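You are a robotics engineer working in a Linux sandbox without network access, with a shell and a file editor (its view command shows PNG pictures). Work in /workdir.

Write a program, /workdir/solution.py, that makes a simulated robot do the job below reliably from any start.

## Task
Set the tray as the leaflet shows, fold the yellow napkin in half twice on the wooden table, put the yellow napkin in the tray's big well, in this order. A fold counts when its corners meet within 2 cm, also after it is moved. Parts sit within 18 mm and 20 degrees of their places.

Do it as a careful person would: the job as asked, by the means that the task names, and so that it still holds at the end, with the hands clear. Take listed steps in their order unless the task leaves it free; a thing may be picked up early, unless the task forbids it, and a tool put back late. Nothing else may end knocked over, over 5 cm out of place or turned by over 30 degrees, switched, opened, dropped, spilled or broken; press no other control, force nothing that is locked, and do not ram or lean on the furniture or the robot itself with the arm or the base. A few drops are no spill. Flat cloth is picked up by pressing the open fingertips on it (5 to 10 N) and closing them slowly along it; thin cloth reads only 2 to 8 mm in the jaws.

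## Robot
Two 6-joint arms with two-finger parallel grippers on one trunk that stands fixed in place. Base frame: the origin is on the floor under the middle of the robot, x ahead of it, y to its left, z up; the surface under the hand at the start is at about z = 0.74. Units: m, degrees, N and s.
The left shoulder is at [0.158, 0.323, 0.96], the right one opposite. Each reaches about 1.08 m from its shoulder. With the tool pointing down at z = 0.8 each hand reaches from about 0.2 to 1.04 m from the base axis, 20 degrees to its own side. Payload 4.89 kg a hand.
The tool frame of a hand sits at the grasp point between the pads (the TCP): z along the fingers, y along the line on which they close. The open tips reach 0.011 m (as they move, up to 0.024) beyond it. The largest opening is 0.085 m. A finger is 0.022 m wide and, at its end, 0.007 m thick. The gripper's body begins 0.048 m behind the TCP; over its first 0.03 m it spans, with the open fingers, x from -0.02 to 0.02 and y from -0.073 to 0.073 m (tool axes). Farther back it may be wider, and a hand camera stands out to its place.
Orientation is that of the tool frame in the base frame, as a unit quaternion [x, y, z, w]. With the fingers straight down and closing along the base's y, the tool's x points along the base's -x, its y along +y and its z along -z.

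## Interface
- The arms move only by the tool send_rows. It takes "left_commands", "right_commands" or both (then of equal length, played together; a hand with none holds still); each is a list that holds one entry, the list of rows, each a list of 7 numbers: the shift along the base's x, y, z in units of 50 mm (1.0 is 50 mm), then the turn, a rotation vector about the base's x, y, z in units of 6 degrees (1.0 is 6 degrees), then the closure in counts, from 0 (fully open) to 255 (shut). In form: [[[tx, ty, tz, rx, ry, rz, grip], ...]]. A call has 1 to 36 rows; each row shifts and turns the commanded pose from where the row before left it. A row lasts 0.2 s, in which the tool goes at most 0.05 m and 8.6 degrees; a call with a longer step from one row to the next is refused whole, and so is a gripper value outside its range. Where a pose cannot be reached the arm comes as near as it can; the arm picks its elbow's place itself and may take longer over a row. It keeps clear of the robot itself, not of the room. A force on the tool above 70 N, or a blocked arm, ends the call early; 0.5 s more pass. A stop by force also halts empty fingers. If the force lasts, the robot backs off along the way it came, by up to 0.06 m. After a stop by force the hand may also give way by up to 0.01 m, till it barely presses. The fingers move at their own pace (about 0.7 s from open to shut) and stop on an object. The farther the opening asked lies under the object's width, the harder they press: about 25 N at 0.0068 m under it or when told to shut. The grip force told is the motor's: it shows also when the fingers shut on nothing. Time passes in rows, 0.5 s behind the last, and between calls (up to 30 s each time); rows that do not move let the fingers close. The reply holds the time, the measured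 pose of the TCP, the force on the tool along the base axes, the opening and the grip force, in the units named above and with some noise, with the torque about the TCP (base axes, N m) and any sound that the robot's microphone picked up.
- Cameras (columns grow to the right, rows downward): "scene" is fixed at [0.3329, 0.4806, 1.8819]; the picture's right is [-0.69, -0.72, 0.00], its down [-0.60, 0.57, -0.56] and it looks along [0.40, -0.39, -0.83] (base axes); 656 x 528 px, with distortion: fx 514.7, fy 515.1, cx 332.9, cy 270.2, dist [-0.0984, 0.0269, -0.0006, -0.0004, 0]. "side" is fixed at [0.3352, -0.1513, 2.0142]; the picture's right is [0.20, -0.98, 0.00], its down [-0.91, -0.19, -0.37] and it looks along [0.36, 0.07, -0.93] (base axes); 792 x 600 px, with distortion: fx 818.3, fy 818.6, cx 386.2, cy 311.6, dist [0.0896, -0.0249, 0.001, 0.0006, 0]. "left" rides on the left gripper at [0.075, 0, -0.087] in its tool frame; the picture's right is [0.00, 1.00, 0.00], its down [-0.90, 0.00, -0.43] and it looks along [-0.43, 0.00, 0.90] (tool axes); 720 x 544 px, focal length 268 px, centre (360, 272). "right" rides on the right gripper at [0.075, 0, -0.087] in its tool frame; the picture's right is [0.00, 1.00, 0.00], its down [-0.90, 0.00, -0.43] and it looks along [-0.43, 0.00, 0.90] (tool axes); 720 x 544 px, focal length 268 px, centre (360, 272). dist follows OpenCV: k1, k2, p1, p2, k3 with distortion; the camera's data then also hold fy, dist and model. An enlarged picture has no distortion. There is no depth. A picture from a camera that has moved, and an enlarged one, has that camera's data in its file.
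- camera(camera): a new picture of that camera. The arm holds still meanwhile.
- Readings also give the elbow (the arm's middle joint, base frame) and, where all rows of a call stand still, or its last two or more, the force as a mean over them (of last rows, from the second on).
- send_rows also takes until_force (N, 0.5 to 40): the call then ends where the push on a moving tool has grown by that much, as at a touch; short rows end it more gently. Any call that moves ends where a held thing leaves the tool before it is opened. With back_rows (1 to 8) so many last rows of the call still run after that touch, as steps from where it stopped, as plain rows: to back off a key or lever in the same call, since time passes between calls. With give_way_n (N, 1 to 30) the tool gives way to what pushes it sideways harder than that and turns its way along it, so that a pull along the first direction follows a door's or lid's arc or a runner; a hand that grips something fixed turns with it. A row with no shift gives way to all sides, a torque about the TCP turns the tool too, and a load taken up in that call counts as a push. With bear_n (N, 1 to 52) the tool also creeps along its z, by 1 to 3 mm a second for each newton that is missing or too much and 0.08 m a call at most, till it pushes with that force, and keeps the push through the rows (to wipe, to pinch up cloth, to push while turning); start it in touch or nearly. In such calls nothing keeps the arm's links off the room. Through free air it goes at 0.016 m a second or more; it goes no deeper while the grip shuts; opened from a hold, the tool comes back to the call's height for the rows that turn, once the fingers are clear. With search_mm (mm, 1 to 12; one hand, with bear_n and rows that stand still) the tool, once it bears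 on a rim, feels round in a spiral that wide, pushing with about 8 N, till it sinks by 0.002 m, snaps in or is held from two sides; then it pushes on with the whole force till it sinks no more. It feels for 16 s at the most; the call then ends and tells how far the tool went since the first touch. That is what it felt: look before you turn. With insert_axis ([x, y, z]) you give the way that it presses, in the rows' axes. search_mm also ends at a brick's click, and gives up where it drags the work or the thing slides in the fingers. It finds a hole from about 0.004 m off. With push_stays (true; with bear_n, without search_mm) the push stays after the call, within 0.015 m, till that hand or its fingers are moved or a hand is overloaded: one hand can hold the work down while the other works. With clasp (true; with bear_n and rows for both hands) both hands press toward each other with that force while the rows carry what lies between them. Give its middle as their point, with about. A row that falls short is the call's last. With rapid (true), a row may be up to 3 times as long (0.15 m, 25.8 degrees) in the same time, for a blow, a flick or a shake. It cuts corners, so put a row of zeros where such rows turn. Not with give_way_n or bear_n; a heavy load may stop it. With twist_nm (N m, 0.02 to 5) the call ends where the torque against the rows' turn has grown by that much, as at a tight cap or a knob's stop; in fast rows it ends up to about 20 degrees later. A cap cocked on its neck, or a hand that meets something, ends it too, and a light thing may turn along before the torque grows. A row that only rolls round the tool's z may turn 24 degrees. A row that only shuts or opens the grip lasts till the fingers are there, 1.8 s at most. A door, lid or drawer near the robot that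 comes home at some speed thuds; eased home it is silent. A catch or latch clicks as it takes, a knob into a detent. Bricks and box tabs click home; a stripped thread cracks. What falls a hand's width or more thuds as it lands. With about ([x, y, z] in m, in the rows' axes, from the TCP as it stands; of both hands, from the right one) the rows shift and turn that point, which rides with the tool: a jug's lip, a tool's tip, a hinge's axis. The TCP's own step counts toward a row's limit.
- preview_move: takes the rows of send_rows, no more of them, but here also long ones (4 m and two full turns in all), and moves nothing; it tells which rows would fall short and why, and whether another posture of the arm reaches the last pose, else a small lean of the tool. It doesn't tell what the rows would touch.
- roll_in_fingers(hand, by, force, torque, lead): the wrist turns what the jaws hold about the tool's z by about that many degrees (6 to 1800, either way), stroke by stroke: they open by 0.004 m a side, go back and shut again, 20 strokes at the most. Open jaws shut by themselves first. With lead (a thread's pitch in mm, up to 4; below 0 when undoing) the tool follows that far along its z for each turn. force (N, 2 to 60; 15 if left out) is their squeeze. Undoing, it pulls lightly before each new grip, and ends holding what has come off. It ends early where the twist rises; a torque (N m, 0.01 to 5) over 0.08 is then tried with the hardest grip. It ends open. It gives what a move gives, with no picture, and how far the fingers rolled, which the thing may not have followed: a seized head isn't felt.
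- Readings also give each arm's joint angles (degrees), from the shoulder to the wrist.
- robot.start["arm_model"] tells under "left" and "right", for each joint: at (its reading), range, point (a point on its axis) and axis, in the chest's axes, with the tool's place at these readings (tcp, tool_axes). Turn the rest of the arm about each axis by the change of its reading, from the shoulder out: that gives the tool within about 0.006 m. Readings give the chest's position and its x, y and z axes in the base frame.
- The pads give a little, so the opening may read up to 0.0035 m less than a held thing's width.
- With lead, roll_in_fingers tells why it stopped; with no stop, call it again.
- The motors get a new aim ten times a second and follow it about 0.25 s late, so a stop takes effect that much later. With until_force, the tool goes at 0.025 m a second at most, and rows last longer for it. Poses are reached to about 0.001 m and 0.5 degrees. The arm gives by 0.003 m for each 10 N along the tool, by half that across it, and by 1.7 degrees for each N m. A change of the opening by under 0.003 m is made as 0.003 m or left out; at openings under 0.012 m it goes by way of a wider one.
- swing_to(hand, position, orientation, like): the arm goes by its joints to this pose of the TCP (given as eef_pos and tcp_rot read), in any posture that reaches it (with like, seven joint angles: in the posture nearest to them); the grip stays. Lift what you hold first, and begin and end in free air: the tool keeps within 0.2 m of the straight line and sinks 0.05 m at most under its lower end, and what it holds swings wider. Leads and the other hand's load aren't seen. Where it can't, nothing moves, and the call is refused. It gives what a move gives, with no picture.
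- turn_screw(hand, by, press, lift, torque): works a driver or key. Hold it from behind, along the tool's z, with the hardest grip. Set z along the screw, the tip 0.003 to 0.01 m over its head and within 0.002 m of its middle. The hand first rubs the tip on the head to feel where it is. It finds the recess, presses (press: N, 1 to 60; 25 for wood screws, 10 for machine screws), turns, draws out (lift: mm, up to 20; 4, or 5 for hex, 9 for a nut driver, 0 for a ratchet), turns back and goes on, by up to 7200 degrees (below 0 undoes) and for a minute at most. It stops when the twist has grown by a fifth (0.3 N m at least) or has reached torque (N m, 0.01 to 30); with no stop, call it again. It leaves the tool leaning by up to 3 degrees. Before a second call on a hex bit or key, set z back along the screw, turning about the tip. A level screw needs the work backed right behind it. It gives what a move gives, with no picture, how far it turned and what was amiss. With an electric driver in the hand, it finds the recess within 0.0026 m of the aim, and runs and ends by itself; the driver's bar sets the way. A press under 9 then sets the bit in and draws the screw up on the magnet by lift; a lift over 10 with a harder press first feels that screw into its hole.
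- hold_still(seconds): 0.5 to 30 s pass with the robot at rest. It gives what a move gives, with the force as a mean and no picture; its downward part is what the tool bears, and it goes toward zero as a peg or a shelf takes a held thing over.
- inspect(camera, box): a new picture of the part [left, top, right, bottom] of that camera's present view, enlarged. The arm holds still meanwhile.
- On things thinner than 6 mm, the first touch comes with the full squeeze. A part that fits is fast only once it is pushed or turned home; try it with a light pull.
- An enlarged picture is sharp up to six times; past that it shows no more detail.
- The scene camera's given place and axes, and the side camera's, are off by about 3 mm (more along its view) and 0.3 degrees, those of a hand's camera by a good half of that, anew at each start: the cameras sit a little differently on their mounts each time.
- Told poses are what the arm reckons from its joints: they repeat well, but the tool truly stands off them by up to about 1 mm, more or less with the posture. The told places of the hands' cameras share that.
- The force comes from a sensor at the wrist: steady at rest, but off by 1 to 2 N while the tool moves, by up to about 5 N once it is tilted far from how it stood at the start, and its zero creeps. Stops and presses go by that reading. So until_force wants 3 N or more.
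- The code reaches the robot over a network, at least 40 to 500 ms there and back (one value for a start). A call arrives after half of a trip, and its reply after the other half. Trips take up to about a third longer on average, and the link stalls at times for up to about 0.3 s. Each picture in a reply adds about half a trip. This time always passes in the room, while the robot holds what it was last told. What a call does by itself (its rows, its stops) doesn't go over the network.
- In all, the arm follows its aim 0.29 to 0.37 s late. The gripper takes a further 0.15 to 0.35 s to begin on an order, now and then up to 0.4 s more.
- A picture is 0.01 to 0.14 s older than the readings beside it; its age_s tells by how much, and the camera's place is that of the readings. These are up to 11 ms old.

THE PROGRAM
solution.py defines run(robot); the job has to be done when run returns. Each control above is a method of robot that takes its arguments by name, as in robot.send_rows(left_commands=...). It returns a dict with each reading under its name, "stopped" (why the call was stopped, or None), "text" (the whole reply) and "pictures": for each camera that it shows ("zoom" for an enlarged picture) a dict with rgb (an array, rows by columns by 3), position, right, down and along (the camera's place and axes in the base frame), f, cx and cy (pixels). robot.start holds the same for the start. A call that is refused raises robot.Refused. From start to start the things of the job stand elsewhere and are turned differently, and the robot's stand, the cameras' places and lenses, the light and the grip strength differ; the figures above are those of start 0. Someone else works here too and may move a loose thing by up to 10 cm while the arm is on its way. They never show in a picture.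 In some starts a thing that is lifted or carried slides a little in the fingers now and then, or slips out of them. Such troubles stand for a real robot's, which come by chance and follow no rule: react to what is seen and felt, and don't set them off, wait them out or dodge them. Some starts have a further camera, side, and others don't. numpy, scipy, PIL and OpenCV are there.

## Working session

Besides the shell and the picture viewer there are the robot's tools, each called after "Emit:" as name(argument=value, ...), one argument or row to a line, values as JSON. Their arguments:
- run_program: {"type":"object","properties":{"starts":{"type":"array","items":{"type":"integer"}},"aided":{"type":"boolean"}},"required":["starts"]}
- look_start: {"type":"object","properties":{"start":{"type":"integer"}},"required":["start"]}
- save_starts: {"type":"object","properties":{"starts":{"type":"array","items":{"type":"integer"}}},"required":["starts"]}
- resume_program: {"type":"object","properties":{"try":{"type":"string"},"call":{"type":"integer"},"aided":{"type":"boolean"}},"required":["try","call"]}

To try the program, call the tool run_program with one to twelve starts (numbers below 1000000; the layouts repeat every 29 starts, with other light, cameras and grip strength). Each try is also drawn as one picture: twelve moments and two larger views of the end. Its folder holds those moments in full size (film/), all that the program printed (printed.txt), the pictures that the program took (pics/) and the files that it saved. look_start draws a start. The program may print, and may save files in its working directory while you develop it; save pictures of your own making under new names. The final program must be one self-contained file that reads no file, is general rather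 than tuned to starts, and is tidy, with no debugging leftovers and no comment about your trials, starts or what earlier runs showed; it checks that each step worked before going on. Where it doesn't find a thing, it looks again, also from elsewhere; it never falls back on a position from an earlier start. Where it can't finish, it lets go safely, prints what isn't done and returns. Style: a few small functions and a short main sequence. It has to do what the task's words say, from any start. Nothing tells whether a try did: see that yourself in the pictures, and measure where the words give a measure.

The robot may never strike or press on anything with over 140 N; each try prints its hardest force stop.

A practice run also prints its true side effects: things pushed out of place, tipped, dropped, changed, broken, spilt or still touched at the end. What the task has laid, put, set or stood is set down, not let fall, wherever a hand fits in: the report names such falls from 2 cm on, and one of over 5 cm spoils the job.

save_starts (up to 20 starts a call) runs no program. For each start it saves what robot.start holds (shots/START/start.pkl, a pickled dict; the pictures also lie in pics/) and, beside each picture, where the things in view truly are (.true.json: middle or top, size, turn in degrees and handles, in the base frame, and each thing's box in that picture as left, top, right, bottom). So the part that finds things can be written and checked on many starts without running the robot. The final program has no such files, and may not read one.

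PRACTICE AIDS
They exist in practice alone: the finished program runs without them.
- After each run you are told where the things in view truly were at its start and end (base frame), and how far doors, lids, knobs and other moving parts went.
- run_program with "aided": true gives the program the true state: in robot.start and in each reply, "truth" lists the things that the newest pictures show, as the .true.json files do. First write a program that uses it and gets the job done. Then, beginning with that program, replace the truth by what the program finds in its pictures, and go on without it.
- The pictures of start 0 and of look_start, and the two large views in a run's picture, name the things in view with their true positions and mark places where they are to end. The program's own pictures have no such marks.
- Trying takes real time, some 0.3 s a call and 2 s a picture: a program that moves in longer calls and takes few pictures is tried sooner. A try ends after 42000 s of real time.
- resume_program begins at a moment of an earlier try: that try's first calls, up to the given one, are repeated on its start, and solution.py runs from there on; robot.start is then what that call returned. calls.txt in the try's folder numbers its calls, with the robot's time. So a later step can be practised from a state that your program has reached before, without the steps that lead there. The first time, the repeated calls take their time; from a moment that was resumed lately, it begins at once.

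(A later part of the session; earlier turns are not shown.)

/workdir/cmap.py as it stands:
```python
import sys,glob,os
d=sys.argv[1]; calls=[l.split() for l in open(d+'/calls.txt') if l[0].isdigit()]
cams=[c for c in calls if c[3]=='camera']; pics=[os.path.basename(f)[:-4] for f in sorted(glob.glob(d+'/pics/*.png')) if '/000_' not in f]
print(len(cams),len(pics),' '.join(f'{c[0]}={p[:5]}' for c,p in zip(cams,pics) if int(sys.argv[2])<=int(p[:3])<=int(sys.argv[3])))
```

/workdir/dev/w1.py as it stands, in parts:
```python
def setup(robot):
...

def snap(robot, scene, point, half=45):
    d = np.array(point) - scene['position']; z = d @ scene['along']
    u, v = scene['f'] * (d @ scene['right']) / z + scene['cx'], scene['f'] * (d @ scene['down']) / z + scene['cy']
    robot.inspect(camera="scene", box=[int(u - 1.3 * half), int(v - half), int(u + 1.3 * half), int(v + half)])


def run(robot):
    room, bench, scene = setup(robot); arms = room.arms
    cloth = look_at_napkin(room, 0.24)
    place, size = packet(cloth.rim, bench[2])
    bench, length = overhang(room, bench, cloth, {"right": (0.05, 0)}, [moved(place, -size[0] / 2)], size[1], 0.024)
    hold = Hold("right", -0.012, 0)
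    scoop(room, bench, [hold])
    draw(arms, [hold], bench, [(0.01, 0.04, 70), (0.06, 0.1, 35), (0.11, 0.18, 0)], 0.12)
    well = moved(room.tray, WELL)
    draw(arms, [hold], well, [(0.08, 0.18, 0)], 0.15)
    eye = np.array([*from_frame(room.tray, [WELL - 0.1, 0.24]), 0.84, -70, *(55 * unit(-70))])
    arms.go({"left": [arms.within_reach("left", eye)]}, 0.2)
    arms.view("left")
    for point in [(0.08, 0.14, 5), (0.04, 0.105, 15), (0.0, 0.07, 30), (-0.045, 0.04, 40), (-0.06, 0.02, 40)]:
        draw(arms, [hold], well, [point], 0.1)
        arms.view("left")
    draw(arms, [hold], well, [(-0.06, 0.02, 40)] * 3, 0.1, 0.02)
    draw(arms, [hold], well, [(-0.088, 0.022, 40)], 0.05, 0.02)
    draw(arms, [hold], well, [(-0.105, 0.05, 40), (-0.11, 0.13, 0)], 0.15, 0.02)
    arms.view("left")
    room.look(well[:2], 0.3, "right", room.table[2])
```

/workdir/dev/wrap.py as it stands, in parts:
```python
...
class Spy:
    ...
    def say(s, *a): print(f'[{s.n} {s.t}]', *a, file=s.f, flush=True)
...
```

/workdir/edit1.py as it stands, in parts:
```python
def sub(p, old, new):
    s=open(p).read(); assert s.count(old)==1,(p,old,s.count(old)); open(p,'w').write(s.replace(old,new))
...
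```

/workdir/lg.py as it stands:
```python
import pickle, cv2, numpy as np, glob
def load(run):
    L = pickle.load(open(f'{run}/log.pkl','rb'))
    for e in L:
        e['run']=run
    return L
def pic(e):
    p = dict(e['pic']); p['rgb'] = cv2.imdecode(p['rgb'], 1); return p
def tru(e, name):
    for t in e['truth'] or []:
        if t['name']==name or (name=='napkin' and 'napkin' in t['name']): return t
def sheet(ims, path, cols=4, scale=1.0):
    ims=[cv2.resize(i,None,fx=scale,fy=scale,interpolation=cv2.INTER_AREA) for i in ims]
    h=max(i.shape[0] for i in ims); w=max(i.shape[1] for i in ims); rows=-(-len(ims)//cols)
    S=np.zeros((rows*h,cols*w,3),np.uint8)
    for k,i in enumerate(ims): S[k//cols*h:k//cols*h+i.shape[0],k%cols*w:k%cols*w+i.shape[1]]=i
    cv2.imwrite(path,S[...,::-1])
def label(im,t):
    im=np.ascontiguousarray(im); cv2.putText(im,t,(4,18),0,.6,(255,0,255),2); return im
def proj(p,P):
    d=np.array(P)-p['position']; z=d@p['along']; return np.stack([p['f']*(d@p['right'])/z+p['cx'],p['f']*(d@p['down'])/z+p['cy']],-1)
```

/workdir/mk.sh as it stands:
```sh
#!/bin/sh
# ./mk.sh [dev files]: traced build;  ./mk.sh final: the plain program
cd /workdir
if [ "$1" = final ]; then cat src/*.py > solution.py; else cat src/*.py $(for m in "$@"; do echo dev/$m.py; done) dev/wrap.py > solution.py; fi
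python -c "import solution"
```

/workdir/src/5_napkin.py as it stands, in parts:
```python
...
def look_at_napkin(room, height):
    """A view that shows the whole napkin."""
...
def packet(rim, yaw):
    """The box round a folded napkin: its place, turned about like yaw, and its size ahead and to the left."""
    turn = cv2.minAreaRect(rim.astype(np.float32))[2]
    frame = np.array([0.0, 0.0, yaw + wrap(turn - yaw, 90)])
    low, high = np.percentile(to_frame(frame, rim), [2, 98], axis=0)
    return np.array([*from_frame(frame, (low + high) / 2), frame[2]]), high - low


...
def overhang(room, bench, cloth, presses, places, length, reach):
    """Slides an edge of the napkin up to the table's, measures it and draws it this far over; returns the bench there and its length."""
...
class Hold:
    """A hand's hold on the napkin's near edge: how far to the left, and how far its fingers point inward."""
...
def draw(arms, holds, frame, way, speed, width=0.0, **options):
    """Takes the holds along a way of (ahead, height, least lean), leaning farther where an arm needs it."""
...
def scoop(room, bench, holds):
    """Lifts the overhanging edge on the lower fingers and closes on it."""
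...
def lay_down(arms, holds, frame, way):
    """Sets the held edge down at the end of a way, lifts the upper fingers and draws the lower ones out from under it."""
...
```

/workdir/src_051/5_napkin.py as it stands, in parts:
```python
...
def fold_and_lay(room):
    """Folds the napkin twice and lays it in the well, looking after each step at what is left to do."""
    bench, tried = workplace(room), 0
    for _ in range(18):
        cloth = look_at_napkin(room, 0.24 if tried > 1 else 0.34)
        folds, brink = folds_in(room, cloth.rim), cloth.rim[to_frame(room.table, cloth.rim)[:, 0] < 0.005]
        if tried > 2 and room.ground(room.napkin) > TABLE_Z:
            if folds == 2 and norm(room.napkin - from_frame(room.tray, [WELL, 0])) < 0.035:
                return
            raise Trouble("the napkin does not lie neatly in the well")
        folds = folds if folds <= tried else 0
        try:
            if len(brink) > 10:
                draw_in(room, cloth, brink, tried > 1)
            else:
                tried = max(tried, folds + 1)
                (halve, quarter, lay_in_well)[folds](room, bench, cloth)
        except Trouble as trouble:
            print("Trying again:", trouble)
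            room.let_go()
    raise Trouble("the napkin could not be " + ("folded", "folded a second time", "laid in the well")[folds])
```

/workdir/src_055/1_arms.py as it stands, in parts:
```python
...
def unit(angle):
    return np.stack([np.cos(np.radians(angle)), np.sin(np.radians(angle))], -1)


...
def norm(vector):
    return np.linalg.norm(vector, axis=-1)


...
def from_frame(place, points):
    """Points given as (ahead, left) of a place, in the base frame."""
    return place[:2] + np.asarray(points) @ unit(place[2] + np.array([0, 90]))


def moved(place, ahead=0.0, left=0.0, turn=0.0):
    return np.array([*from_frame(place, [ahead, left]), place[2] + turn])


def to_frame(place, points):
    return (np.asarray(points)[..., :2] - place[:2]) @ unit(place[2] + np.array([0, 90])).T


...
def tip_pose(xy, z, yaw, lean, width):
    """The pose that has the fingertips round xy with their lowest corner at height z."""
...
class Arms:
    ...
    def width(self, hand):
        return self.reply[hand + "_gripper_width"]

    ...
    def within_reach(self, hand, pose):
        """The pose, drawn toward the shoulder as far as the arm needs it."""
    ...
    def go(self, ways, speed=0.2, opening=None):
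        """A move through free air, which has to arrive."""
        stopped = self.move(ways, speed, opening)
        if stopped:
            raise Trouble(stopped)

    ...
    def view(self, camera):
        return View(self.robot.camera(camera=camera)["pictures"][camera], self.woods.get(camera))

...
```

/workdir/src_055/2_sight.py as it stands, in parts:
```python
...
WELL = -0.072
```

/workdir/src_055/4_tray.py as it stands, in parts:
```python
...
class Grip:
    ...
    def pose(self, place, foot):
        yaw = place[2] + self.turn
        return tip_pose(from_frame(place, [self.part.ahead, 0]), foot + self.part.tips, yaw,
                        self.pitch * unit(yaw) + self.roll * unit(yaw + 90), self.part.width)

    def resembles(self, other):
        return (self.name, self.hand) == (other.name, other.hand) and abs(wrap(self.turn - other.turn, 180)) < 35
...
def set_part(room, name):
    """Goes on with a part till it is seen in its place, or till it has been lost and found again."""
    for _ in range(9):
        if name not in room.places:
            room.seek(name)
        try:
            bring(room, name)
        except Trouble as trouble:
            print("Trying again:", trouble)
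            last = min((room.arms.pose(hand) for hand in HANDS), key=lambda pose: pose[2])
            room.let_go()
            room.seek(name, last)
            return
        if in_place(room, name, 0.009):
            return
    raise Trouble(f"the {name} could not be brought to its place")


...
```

View /workdir/pics/a.png

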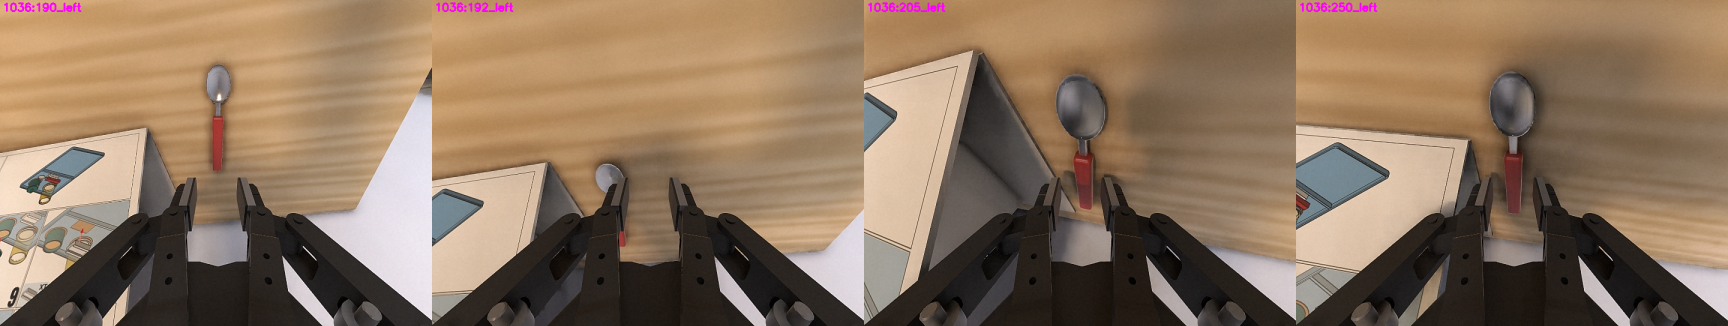

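```bash
cd /workdir && python - <<'E'
from edit1 import *
p='src/4_tray.py'
sub(p,'''        yaw = place[2] + self.turn
        return tip_pose(from_frame(place, [self.part.ahead, 0]), foot + self.part.tips, yaw,
''','''        yaw = place[2] + self.turn
        # Leaning aside raises one finger, which would pass over a low part.
        tips = min(self.part.tips, 0.002) if self.roll and self.part.height < 0.015 else self.part.tips
        return tip_pose(from_frame(place, [self.part.ahead, 0]), foot + tips, yaw,
''')
sub(p,'''    for _ in range(9):
        if name not in room.places:''','''    for _ in range(18):
        if name not in room.places:''')
s=open('dev/w1.py').read()
a=s.index('    eye = np.array'); 
s=s[:a]+'''    eye = np.array([*from_frame(room.tray, [WELL - 0.14, 0.16]), 0.87, -50, *(45 * unit(-50))])
    arms.go({"left": [arms.within_reach("left", eye)]}, 0.2)
    def tell(tag):
        arms.view("left"); C = np.array(next(t for k, t in SPY.T.items() if 'napkin' in k)['own_corners'])
        SPY.say('RESULT', tag, (np.c_[to_frame(well, C), C[:, 2] - .745] * 1000).round().astype(int).tolist(), round(1000 * norm(C[:, None] - C).max()))
    def up():
        draw(arms, [hold], well, [(-0.04, 0.04, 40), (0.02, 0.09, 30), (0.076, 0.18, 0)], 0.12)
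    def wiggle(amount):
        arms.go({"right": [hold.pose(moved(well, 0, left), -0.055, 0.019, 40) for left in (amount, -amount, 0)]}, 0.06)
    end = [(-0.04, 0.04, 40), (-0.055, 0.021, 40)]
    draw(arms, [hold], well, [(0.076, 0.14, 5), (0.04, 0.105, 15), (0.002, 0.07, 30), *end], 0.08); tell('V0')
    wiggle(0.022); tell('V0 wiggled'); up()
    draw(arms, [hold], well, [(0.076, 0.18, -15), (0.085, 0.145, -15), (0.045, 0.105, -15), (0.01, 0.07, -15)], 0.08); tell('V1 mid')
    draw(arms, [hold], well, [(-0.015, 0.045, -5), (-0.04, 0.03, 25), end[-1]], 0.08); tell('V1'); up()
    draw(arms, [hold], well, [(0.09, 0.15, 0), (0.07, 0.125, 0), (0.07, 0.1, -25), (0.04, 0.07, -35)], 0.08); tell('V2 mid')
    draw(arms, [hold], well, [(0.005, 0.05, -30), (-0.025, 0.038, 0), (-0.045, 0.027, 30), end[-1]], 0.08); tell('V2'); up()
    draw(arms, [hold], well, [(0.085, 0.145, 10), (0.04, 0.125, 35), (-0.02, 0.085, 50), (-0.05, 0.045, 45), end[-1]], 0.2); tell('V3 taut fast'); up()
    draw(arms, [hold], well, [(0.076, 0.14, 0), (0.04, 0.105, 0), (-0.035, 0.03, 15), end[-1]], 0.24); tell('V4 fast')
'''
open('dev/w1.py','w').write(s)
E
cat > wv.py <<'E'
import sys,glob
from lg import *
d=sorted(glob.glob('runs/*'))[-1]; L=load(d)[-int(sys.argv[1]):]
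sheet([label(pic(e)['rgb'][90:400,160:560].copy(),str(e['n'])) for e in L],'pics/a.png',4,0.9)
E
./mk.sh w1; python cmap.py runs/061_start1049 325 360
```

```text
86 86 284=328_l 287=331_r 289=333_r 293=337_r 307=353_r 309=355_r
```

Emit:
resume_program(
  try="061_start1049",
  call=284,
  aided=true,
)

```text
start 1049: the program ran to its end; ended at 646 s after 40 calls; force stops 0; side effects: napkin is still touched; picture: runs/062_start1049/film.png
truly, at the start (base frame, m): small saucer middle [0.874, 0.205, 0.745], turned -111.0 degrees; small pudding glass middle [0.651, 0.191, 0.774], turned -84.0 degrees; crumb pot middle [0.789, 0.183, 0.757], turned -177.0 degrees; spoon rest middle [0.766, 0.277, 0.746], turned 109.0 degrees; crumb pot lid middle [0.732, 0.364, 0.753], turned 156.0 degrees; red sundae spoon middle [0.894, 0.352, 0.746], turned -5.0 degrees; yellow napkin middle [0.789, -0.007, 0.756], its own corners [[0.818, 0.016, 0.741], [0.867, -0.052, 0.751], [0.776, -0.154, 0.741], [0.714, 0.084, 0.742]], 33% lying open; wooden table top [0.897, 0.005, 0.74], turned -90.0 degrees; tray's big well top [0.753, -0.32, 0.745], turned -90.0 degrees; serving tray middle [0.825, -0.32, 0.749], turned -90.0 degrees
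truly, at the end (base frame, m): small saucer middle [0.952, -0.27, 0.749], turned 159.0 degrees; small pudding glass middle [0.952, -0.27, 0.783], turned -114.0 degrees; crumb pot middle [0.956, -0.37, 0.762], turned 153.0 degrees; spoon rest middle [0.89, -0.321, 0.751], turned 90.0 degrees; crumb pot lid middle [0.955, -0.369, 0.787], turned 96.0 degrees; red sundae spoon middle [0.887, -0.34, 0.76], turned -90.0 degrees; yellow napkin middle [0.751, -0.321, 0.751], its own corners [[0.675, -0.395, 0.763], [0.673, -0.391, 0.763], [0.673, -0.389, 0.762], [0.68, -0.391, 0.763]], 25% lying open; wooden table top [0.897, 0.005, 0.74], turned -90.0 degrees; tray's big well top [0.753, -0.32, 0.745], turned -90.0 degrees; serving tray middle [0.825, -0.32, 0.749], turned -90.0 degrees
```

```bash
cd /workdir && python wv.py 8; grep -h "RESULT\|STOP\|real\|reach" $(ls -d runs/* | tail -1)/trace.txt | cut -c1-200
```

```text
[22 612.0] RESULT V0 [[-77, -76, 19], [-79, -72, 19], [-79, -70, 18], [-72, -71, 19]] 7
[24 614.6] RESULT V0 wiggled [[-79, -74, 17], [-81, -70, 17], [-81, -68, 15], [-75, -69, 17]] 7
[27 621.1] RESULT V1 mid [[18, -78, 80], [15, -74, 81], [10, -73, 82], [21, -72, 77]] 12
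[29 624.0] RESULT V1 [[-77, -76, 19], [-79, -72, 19], [-79, -70, 18], [-72, -72, 19]] 7
[32 630.4] RESULT V2 mid [[66, -72, 71], [60, -71, 75], [51, -72, 80], [71, -62, 63]] 28
[34 634.0] RESULT V2 [[-78, -75, 18], [-80, -71, 18], [-80, -69, 17], [-73, -71, 18]] 7
[37 640.1] RESULT V3 taut fast [[-79, -74, 16], [-81, -70, 17], [-82, -68, 16], [-74, -70, 16]] 8
[40 646.0] RESULT V4 fast [[-78, -75, 18], [-80, -71, 18], [-81, -69, 17], [-73, -71, 18]] 8
[40 646.0] real 726
```

View /workdir/pics/a.png

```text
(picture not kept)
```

```bash
cd /workdir && python - <<'E'
s=open('dev/w1.py').read()
a=s.index('def snap(')
s=s[:a]+'''def run(robot):
    room, bench, scene = setup(robot); arms = room.arms
    cloth = look_at_napkin(room, 0.24)
    place, size = packet(cloth.rim, bench[2])
    bench, _ = overhang(room, bench, cloth, {"right": (0.05, 0)}, [moved(place, -size[0] / 2)], size[1], 0.024)
    holds, well = [Hold("right", -0.012, 0)], moved(room.tray, WELL, 0.003)
    def tell(tag, frame):
        arms.view("right"); C = np.array(next(t for k, t in SPY.T.items() if 'napkin' in k)['own_corners'])
        SPY.say('RESULT', tag, (np.c_[to_frame(frame, C), C[:, 2] - .745] * 1000).round().astype(int).tolist(), round(1000 * norm(C[:, None] - C).max()), arms.width("right"))
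    tell('over', bench)
    scoop(room, bench, holds); tell('held', bench)
    draw(arms, holds, bench, [(0.01, 0.04, 70), (0.06, 0.1, 35), (0.11, 0.18, 0)], 0.12); tell('lifted', bench)
    draw(arms, holds, well, [(0.076, 0.18, 0)], 0.15)
    draw(arms, holds, well, [(0.076, 0.14, 5), (0.04, 0.105, 15), (0.002, 0.07, 30), (-0.04, 0.04, 40), (-0.055, 0.021, 40)], 0.08); tell('down', well)
    ahead, height, lean = -0.055, 0.021, 40
    draw(arms, holds, well, [(ahead, height, lean)] * 3, 0.1, 0.02); tell('open', well)
    draw(arms, holds, well, [(ahead - 0.035, height, lean)], 0.05, 0.02); tell('out', well)
    draw(arms, holds, well, [(ahead - 0.05, height + 0.03, lean), (ahead - 0.05, 0.13, 0)], 0.15, 0.02); tell('up', well)
'''
open('dev/w2.py','w').write(s)
E
./mk.sh w2; ls runs/061_start1049/film | tr '\n' ' '; tail -27 runs/061_start1049/calls.txt | tr '\n' ';'
```

```text
00_0s.png 01_28s.png 02_63s.png 03_88s.png 04_117s.png 05_150s.png 06_200s.png 07_255s.png 08_322s.png 09_400s.png 10_526s.png 11_620s.png 283 563.8 s send_rows;284 563.9 s camera;285 568.6 s send_rows;286 570.7 s send_rows;287 570.8 s camera;288 575.1 s send_rows;289 575.2 s camera;290 576.7 s send_rows;291 578.6 s send_rows;292 580.5 s send_rows;293 580.6 s camera;294 582.7 s send_rows;295 584.4 s send_rows;296 588.0 s send_rows;297 591.9 s send_rows;298 595.0 s send_rows;299 597.5 s send_rows;300 600.6 s send_rows;301 604.0 s send_rows;302 608.1 s send_rows;303 609.4 s send_rows;304 610.9 s send_rows;305 613.2 s send_rows;306 617.6 s send_rows;307 617.8 s camera;308 619.7 s send_rows;309 619.8 s camera;
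```

Emit:
resume_program(
  try="061_start1049",
  call=284,
  aided=true,
)

```text
start 1049: the program ran to its end; ended at 614 s after 30 calls; force stops 0; side effects: none; picture: runs/063_start1049/film.png
truly, at the start (base frame, m): small saucer middle [0.874, 0.205, 0.745], turned -111.0 degrees; small pudding glass middle [0.651, 0.191, 0.774], turned -84.0 degrees; crumb pot middle [0.789, 0.183, 0.757], turned -177.0 degrees; spoon rest middle [0.766, 0.277, 0.746], turned 109.0 degrees; crumb pot lid middle [0.732, 0.364, 0.753], turned 156.0 degrees; red sundae spoon middle [0.894, 0.352, 0.746], turned -5.0 degrees; yellow napkin middle [0.789, -0.007, 0.756], its own corners [[0.818, 0.016, 0.741], [0.867, -0.052, 0.751], [0.776, -0.154, 0.741], [0.714, 0.084, 0.742]], 33% lying open; wooden table top [0.897, 0.005, 0.74], turned -90.0 degrees; tray's big well top [0.753, -0.32, 0.745], turned -90.0 degrees; serving tray middle [0.825, -0.32, 0.749], turned -90.0 degrees
truly, at the end (base frame, m): small saucer middle [0.952, -0.27, 0.749], turned 159.0 degrees; small pudding glass middle [0.952, -0.27, 0.783], turned -114.0 degrees; crumb pot middle [0.956, -0.37, 0.762], turned 153.0 degrees; spoon rest middle [0.89, -0.321, 0.751], turned 90.0 degrees; crumb pot lid middle [0.955, -0.369, 0.787], turned 96.0 degrees; red sundae spoon middle [0.887, -0.34, 0.76], turned -90.0 degrees; yellow napkin middle [0.751, -0.317, 0.748], its own corners [[0.675, -0.394, 0.747], [0.672, -0.391, 0.747], [0.673, -0.388, 0.746], [0.679, -0.389, 0.75]], 27% lying open; wooden table top [0.897, 0.005, 0.74], turned -90.0 degrees; tray's big well top [0.753, -0.32, 0.745], turned -90.0 degrees; serving tray middle [0.825, -0.32, 0.749],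 turned -90.0 degrees
```

```bash
cd /workdir && python - <<'E'
import glob
from lg import *
d=sorted(glob.glob('runs/*'))[-1]; L=load(d)[-7:]
sheet([label(pic(e)['rgb'].copy(),str(e['n'])) for e in L],'pics/a.png',4,0.5)
E
grep -h "RESULT\|STOP\|real\|reach" $(ls -d runs/* | tail -1)/trace.txt | cut -c1-200
```

```text
[13 583.9] RESULT over [[-20, -79, -10], [-21, -75, -14], [-17, -74, -17], [-17, -73, -6]] 11 0.0
[19 597.2] RESULT held [[-22, -79, -4], [-24, -75, -5], [-22, -72, -8], [-18, -73, 0]] 9 0.0037
[21 600.7] RESULT lifted [[94, -76, 191], [89, -70, 192], [80, -62, 191], [108, -73, 187]] 30 0.0037
[24 608.4] RESULT down [[-76, -76, 18], [-78, -72, 18], [-78, -70, 17], [-72, -71, 19]] 6 0.0037
[26 609.9] RESULT open [[-77, -75, 17], [-78, -71, 17], [-79, -69, 13], [-72, -70, 18]] 9 0.0196
[28 611.7] RESULT out [[-78, -77, 2], [-81, -74, 2], [-80, -71, 1], [-74, -72, 5]] 8 0.0196
[30 614.0] RESULT up [[-78, -77, 2], [-81, -74, 2], [-80, -71, 1], [-74, -72, 5]] 8 0.0196
[30 614.0] real 560
```

View /workdir/pics/a.png

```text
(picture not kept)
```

```bash
cd /workdir && python - <<'E'
s=open('dev/w1.py').read()
a=s.index('def snap(')
s=s[:a]+'''def run(robot):
    room, bench, scene = setup(robot); arms = room.arms
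    holds, well = [Hold("right", -0.012, 0)], moved(room.tray, WELL, 0.003)
    def tell(tag, frame=well):
        arms.view("right"); C = np.array(next(t for k, t in SPY.T.items() if 'napkin' in k)['own_corners'])
        SPY.say('RESULT', tag, (np.c_[to_frame(frame, C), C[:, 2] - .745] * 1000).round().astype(int).tolist(), round(1000 * norm(C[:, None] - C).max()), arms.width("right"))
    def up():
        draw(arms, holds, well, [(-0.04, 0.04, 40), (0.02, 0.09, 30), (0.076, 0.18, 0)], 0.12)
    end = [(-0.04, 0.04, 40), (-0.055, 0.021, 40)]
    tell('as laid')
    up(); tell('hanging')
    draw(arms, holds, well, [(0.076, 0.14, 5), (0.04, 0.105, 15), (0.002, 0.07, 30), *end], 0.08); tell('V0')
    up()
    draw(arms, holds, well, [(0.076, 0.18, -15), (0.085, 0.145, -15)], 0.08); tell('V1 hanging')
    draw(arms, holds, well, [(0.045, 0.105, -15), (0.01, 0.07, -15)], 0.08); tell('V1 mid')
    draw(arms, holds, well, [(-0.015, 0.045, -5), (-0.04, 0.03, 25), end[-1]], 0.08); tell('V1')
    lay_down(arms, holds, well, end[-1:]); tell('released')
'''
open('dev/w3.py','w').write(s)
E
./mk.sh w3
```

```text
(no output)
```

Emit:
resume_program(
  try="061_start1049",
  call=302,
  aided=true,
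)

```text
start 1049: the program ran to its end; ended at 633 s after 18 calls; force stops 0; side effects: none; picture: runs/064_start1049/film.png
truly, at the start (base frame, m): small saucer middle [0.874, 0.205, 0.745], turned -111.0 degrees; small pudding glass middle [0.651, 0.191, 0.774], turned -84.0 degrees; crumb pot middle [0.789, 0.183, 0.757], turned -177.0 degrees; spoon rest middle [0.766, 0.277, 0.746], turned 109.0 degrees; crumb pot lid middle [0.732, 0.364, 0.753], turned 156.0 degrees; red sundae spoon middle [0.894, 0.352, 0.746], turned -5.0 degrees; yellow napkin middle [0.789, -0.007, 0.756], its own corners [[0.818, 0.016, 0.741], [0.867, -0.052, 0.751], [0.776, -0.154, 0.741], [0.714, 0.084, 0.742]], 33% lying open; wooden table top [0.897, 0.005, 0.74], turned -90.0 degrees; tray's big well top [0.753, -0.32, 0.745], turned -90.0 degrees; serving tray middle [0.825, -0.32, 0.749], turned -90.0 degrees
truly, at the end (base frame, m): small saucer middle [0.952, -0.27, 0.749], turned 159.0 degrees; small pudding glass middle [0.952, -0.27, 0.783], turned -114.0 degrees; crumb pot middle [0.956, -0.37, 0.762], turned 153.0 degrees; spoon rest middle [0.89, -0.321, 0.751], turned 90.0 degrees; crumb pot lid middle [0.955, -0.369, 0.787], turned 96.0 degrees; red sundae spoon middle [0.887, -0.34, 0.76], turned -90.0 degrees; yellow napkin middle [0.75, -0.323, 0.749], its own corners [[0.671, -0.394, 0.747], [0.668, -0.39, 0.746], [0.667, -0.388, 0.746], [0.677, -0.39, 0.751]], 25% lying open; wooden table top [0.897, 0.005, 0.74], turned -90.0 degrees; tray's big well top [0.753, -0.32, 0.745], turned -90.0 degrees; serving tray middle [0.825, -0.32, 0.749], turned -90.0 degrees
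```

```bash
cd /workdir && ./mk.sh final && python - <<'E'
import glob
from lg import *
d=sorted(glob.glob('runs/*'))[-1]; L=load(d)[-7:]
sheet([label(pic(e)['rgb'][60:420,150:570].copy(),str(e['n'])) for e in L],'pics/a.png',4,0.9)
E
grep -h "RESULT\|STOP\|real\|reach" $(ls -d runs/* | tail -1)/trace.txt | cut -c1-200
```

```text
[2 0] RESULT as laid [[-83, -76, 8], [-80, -41, 0], [-88, -33, 1], [-75, -75, 16]] 46 0.0037
[4 611.4] RESULT hanging [[31, -51, 189], [30, -18, 181], [29, -14, 184], [43, -55, 184]] 43 0.0037
[6 615.8] RESULT V0 [[-81, -76, 14], [-84, -69, 8], [-85, -67, 7], [-74, -73, 17]] 16 0.0037
[9 620.8] RESULT V1 hanging [[99, -79, 155], [45, -46, 154], [43, -44, 156], [97, -75, 150]] 66 0.0037
[11 623.4] RESULT V1 mid [[29, -77, 78], [-11, -70, 84], [-13, -69, 85], [37, -69, 70]] 52 0.0037
[13 626.2] RESULT V1 [[-81, -75, 15], [-85, -69, 10], [-86, -67, 9], [-75, -72, 16]] 14 0.0037
[18 632.5] RESULT released [[-82, -77, 2], [-85, -73, 1], [-86, -71, 1], [-76, -73, 6]] 11 0.0204
[18 632.5] real 447
```

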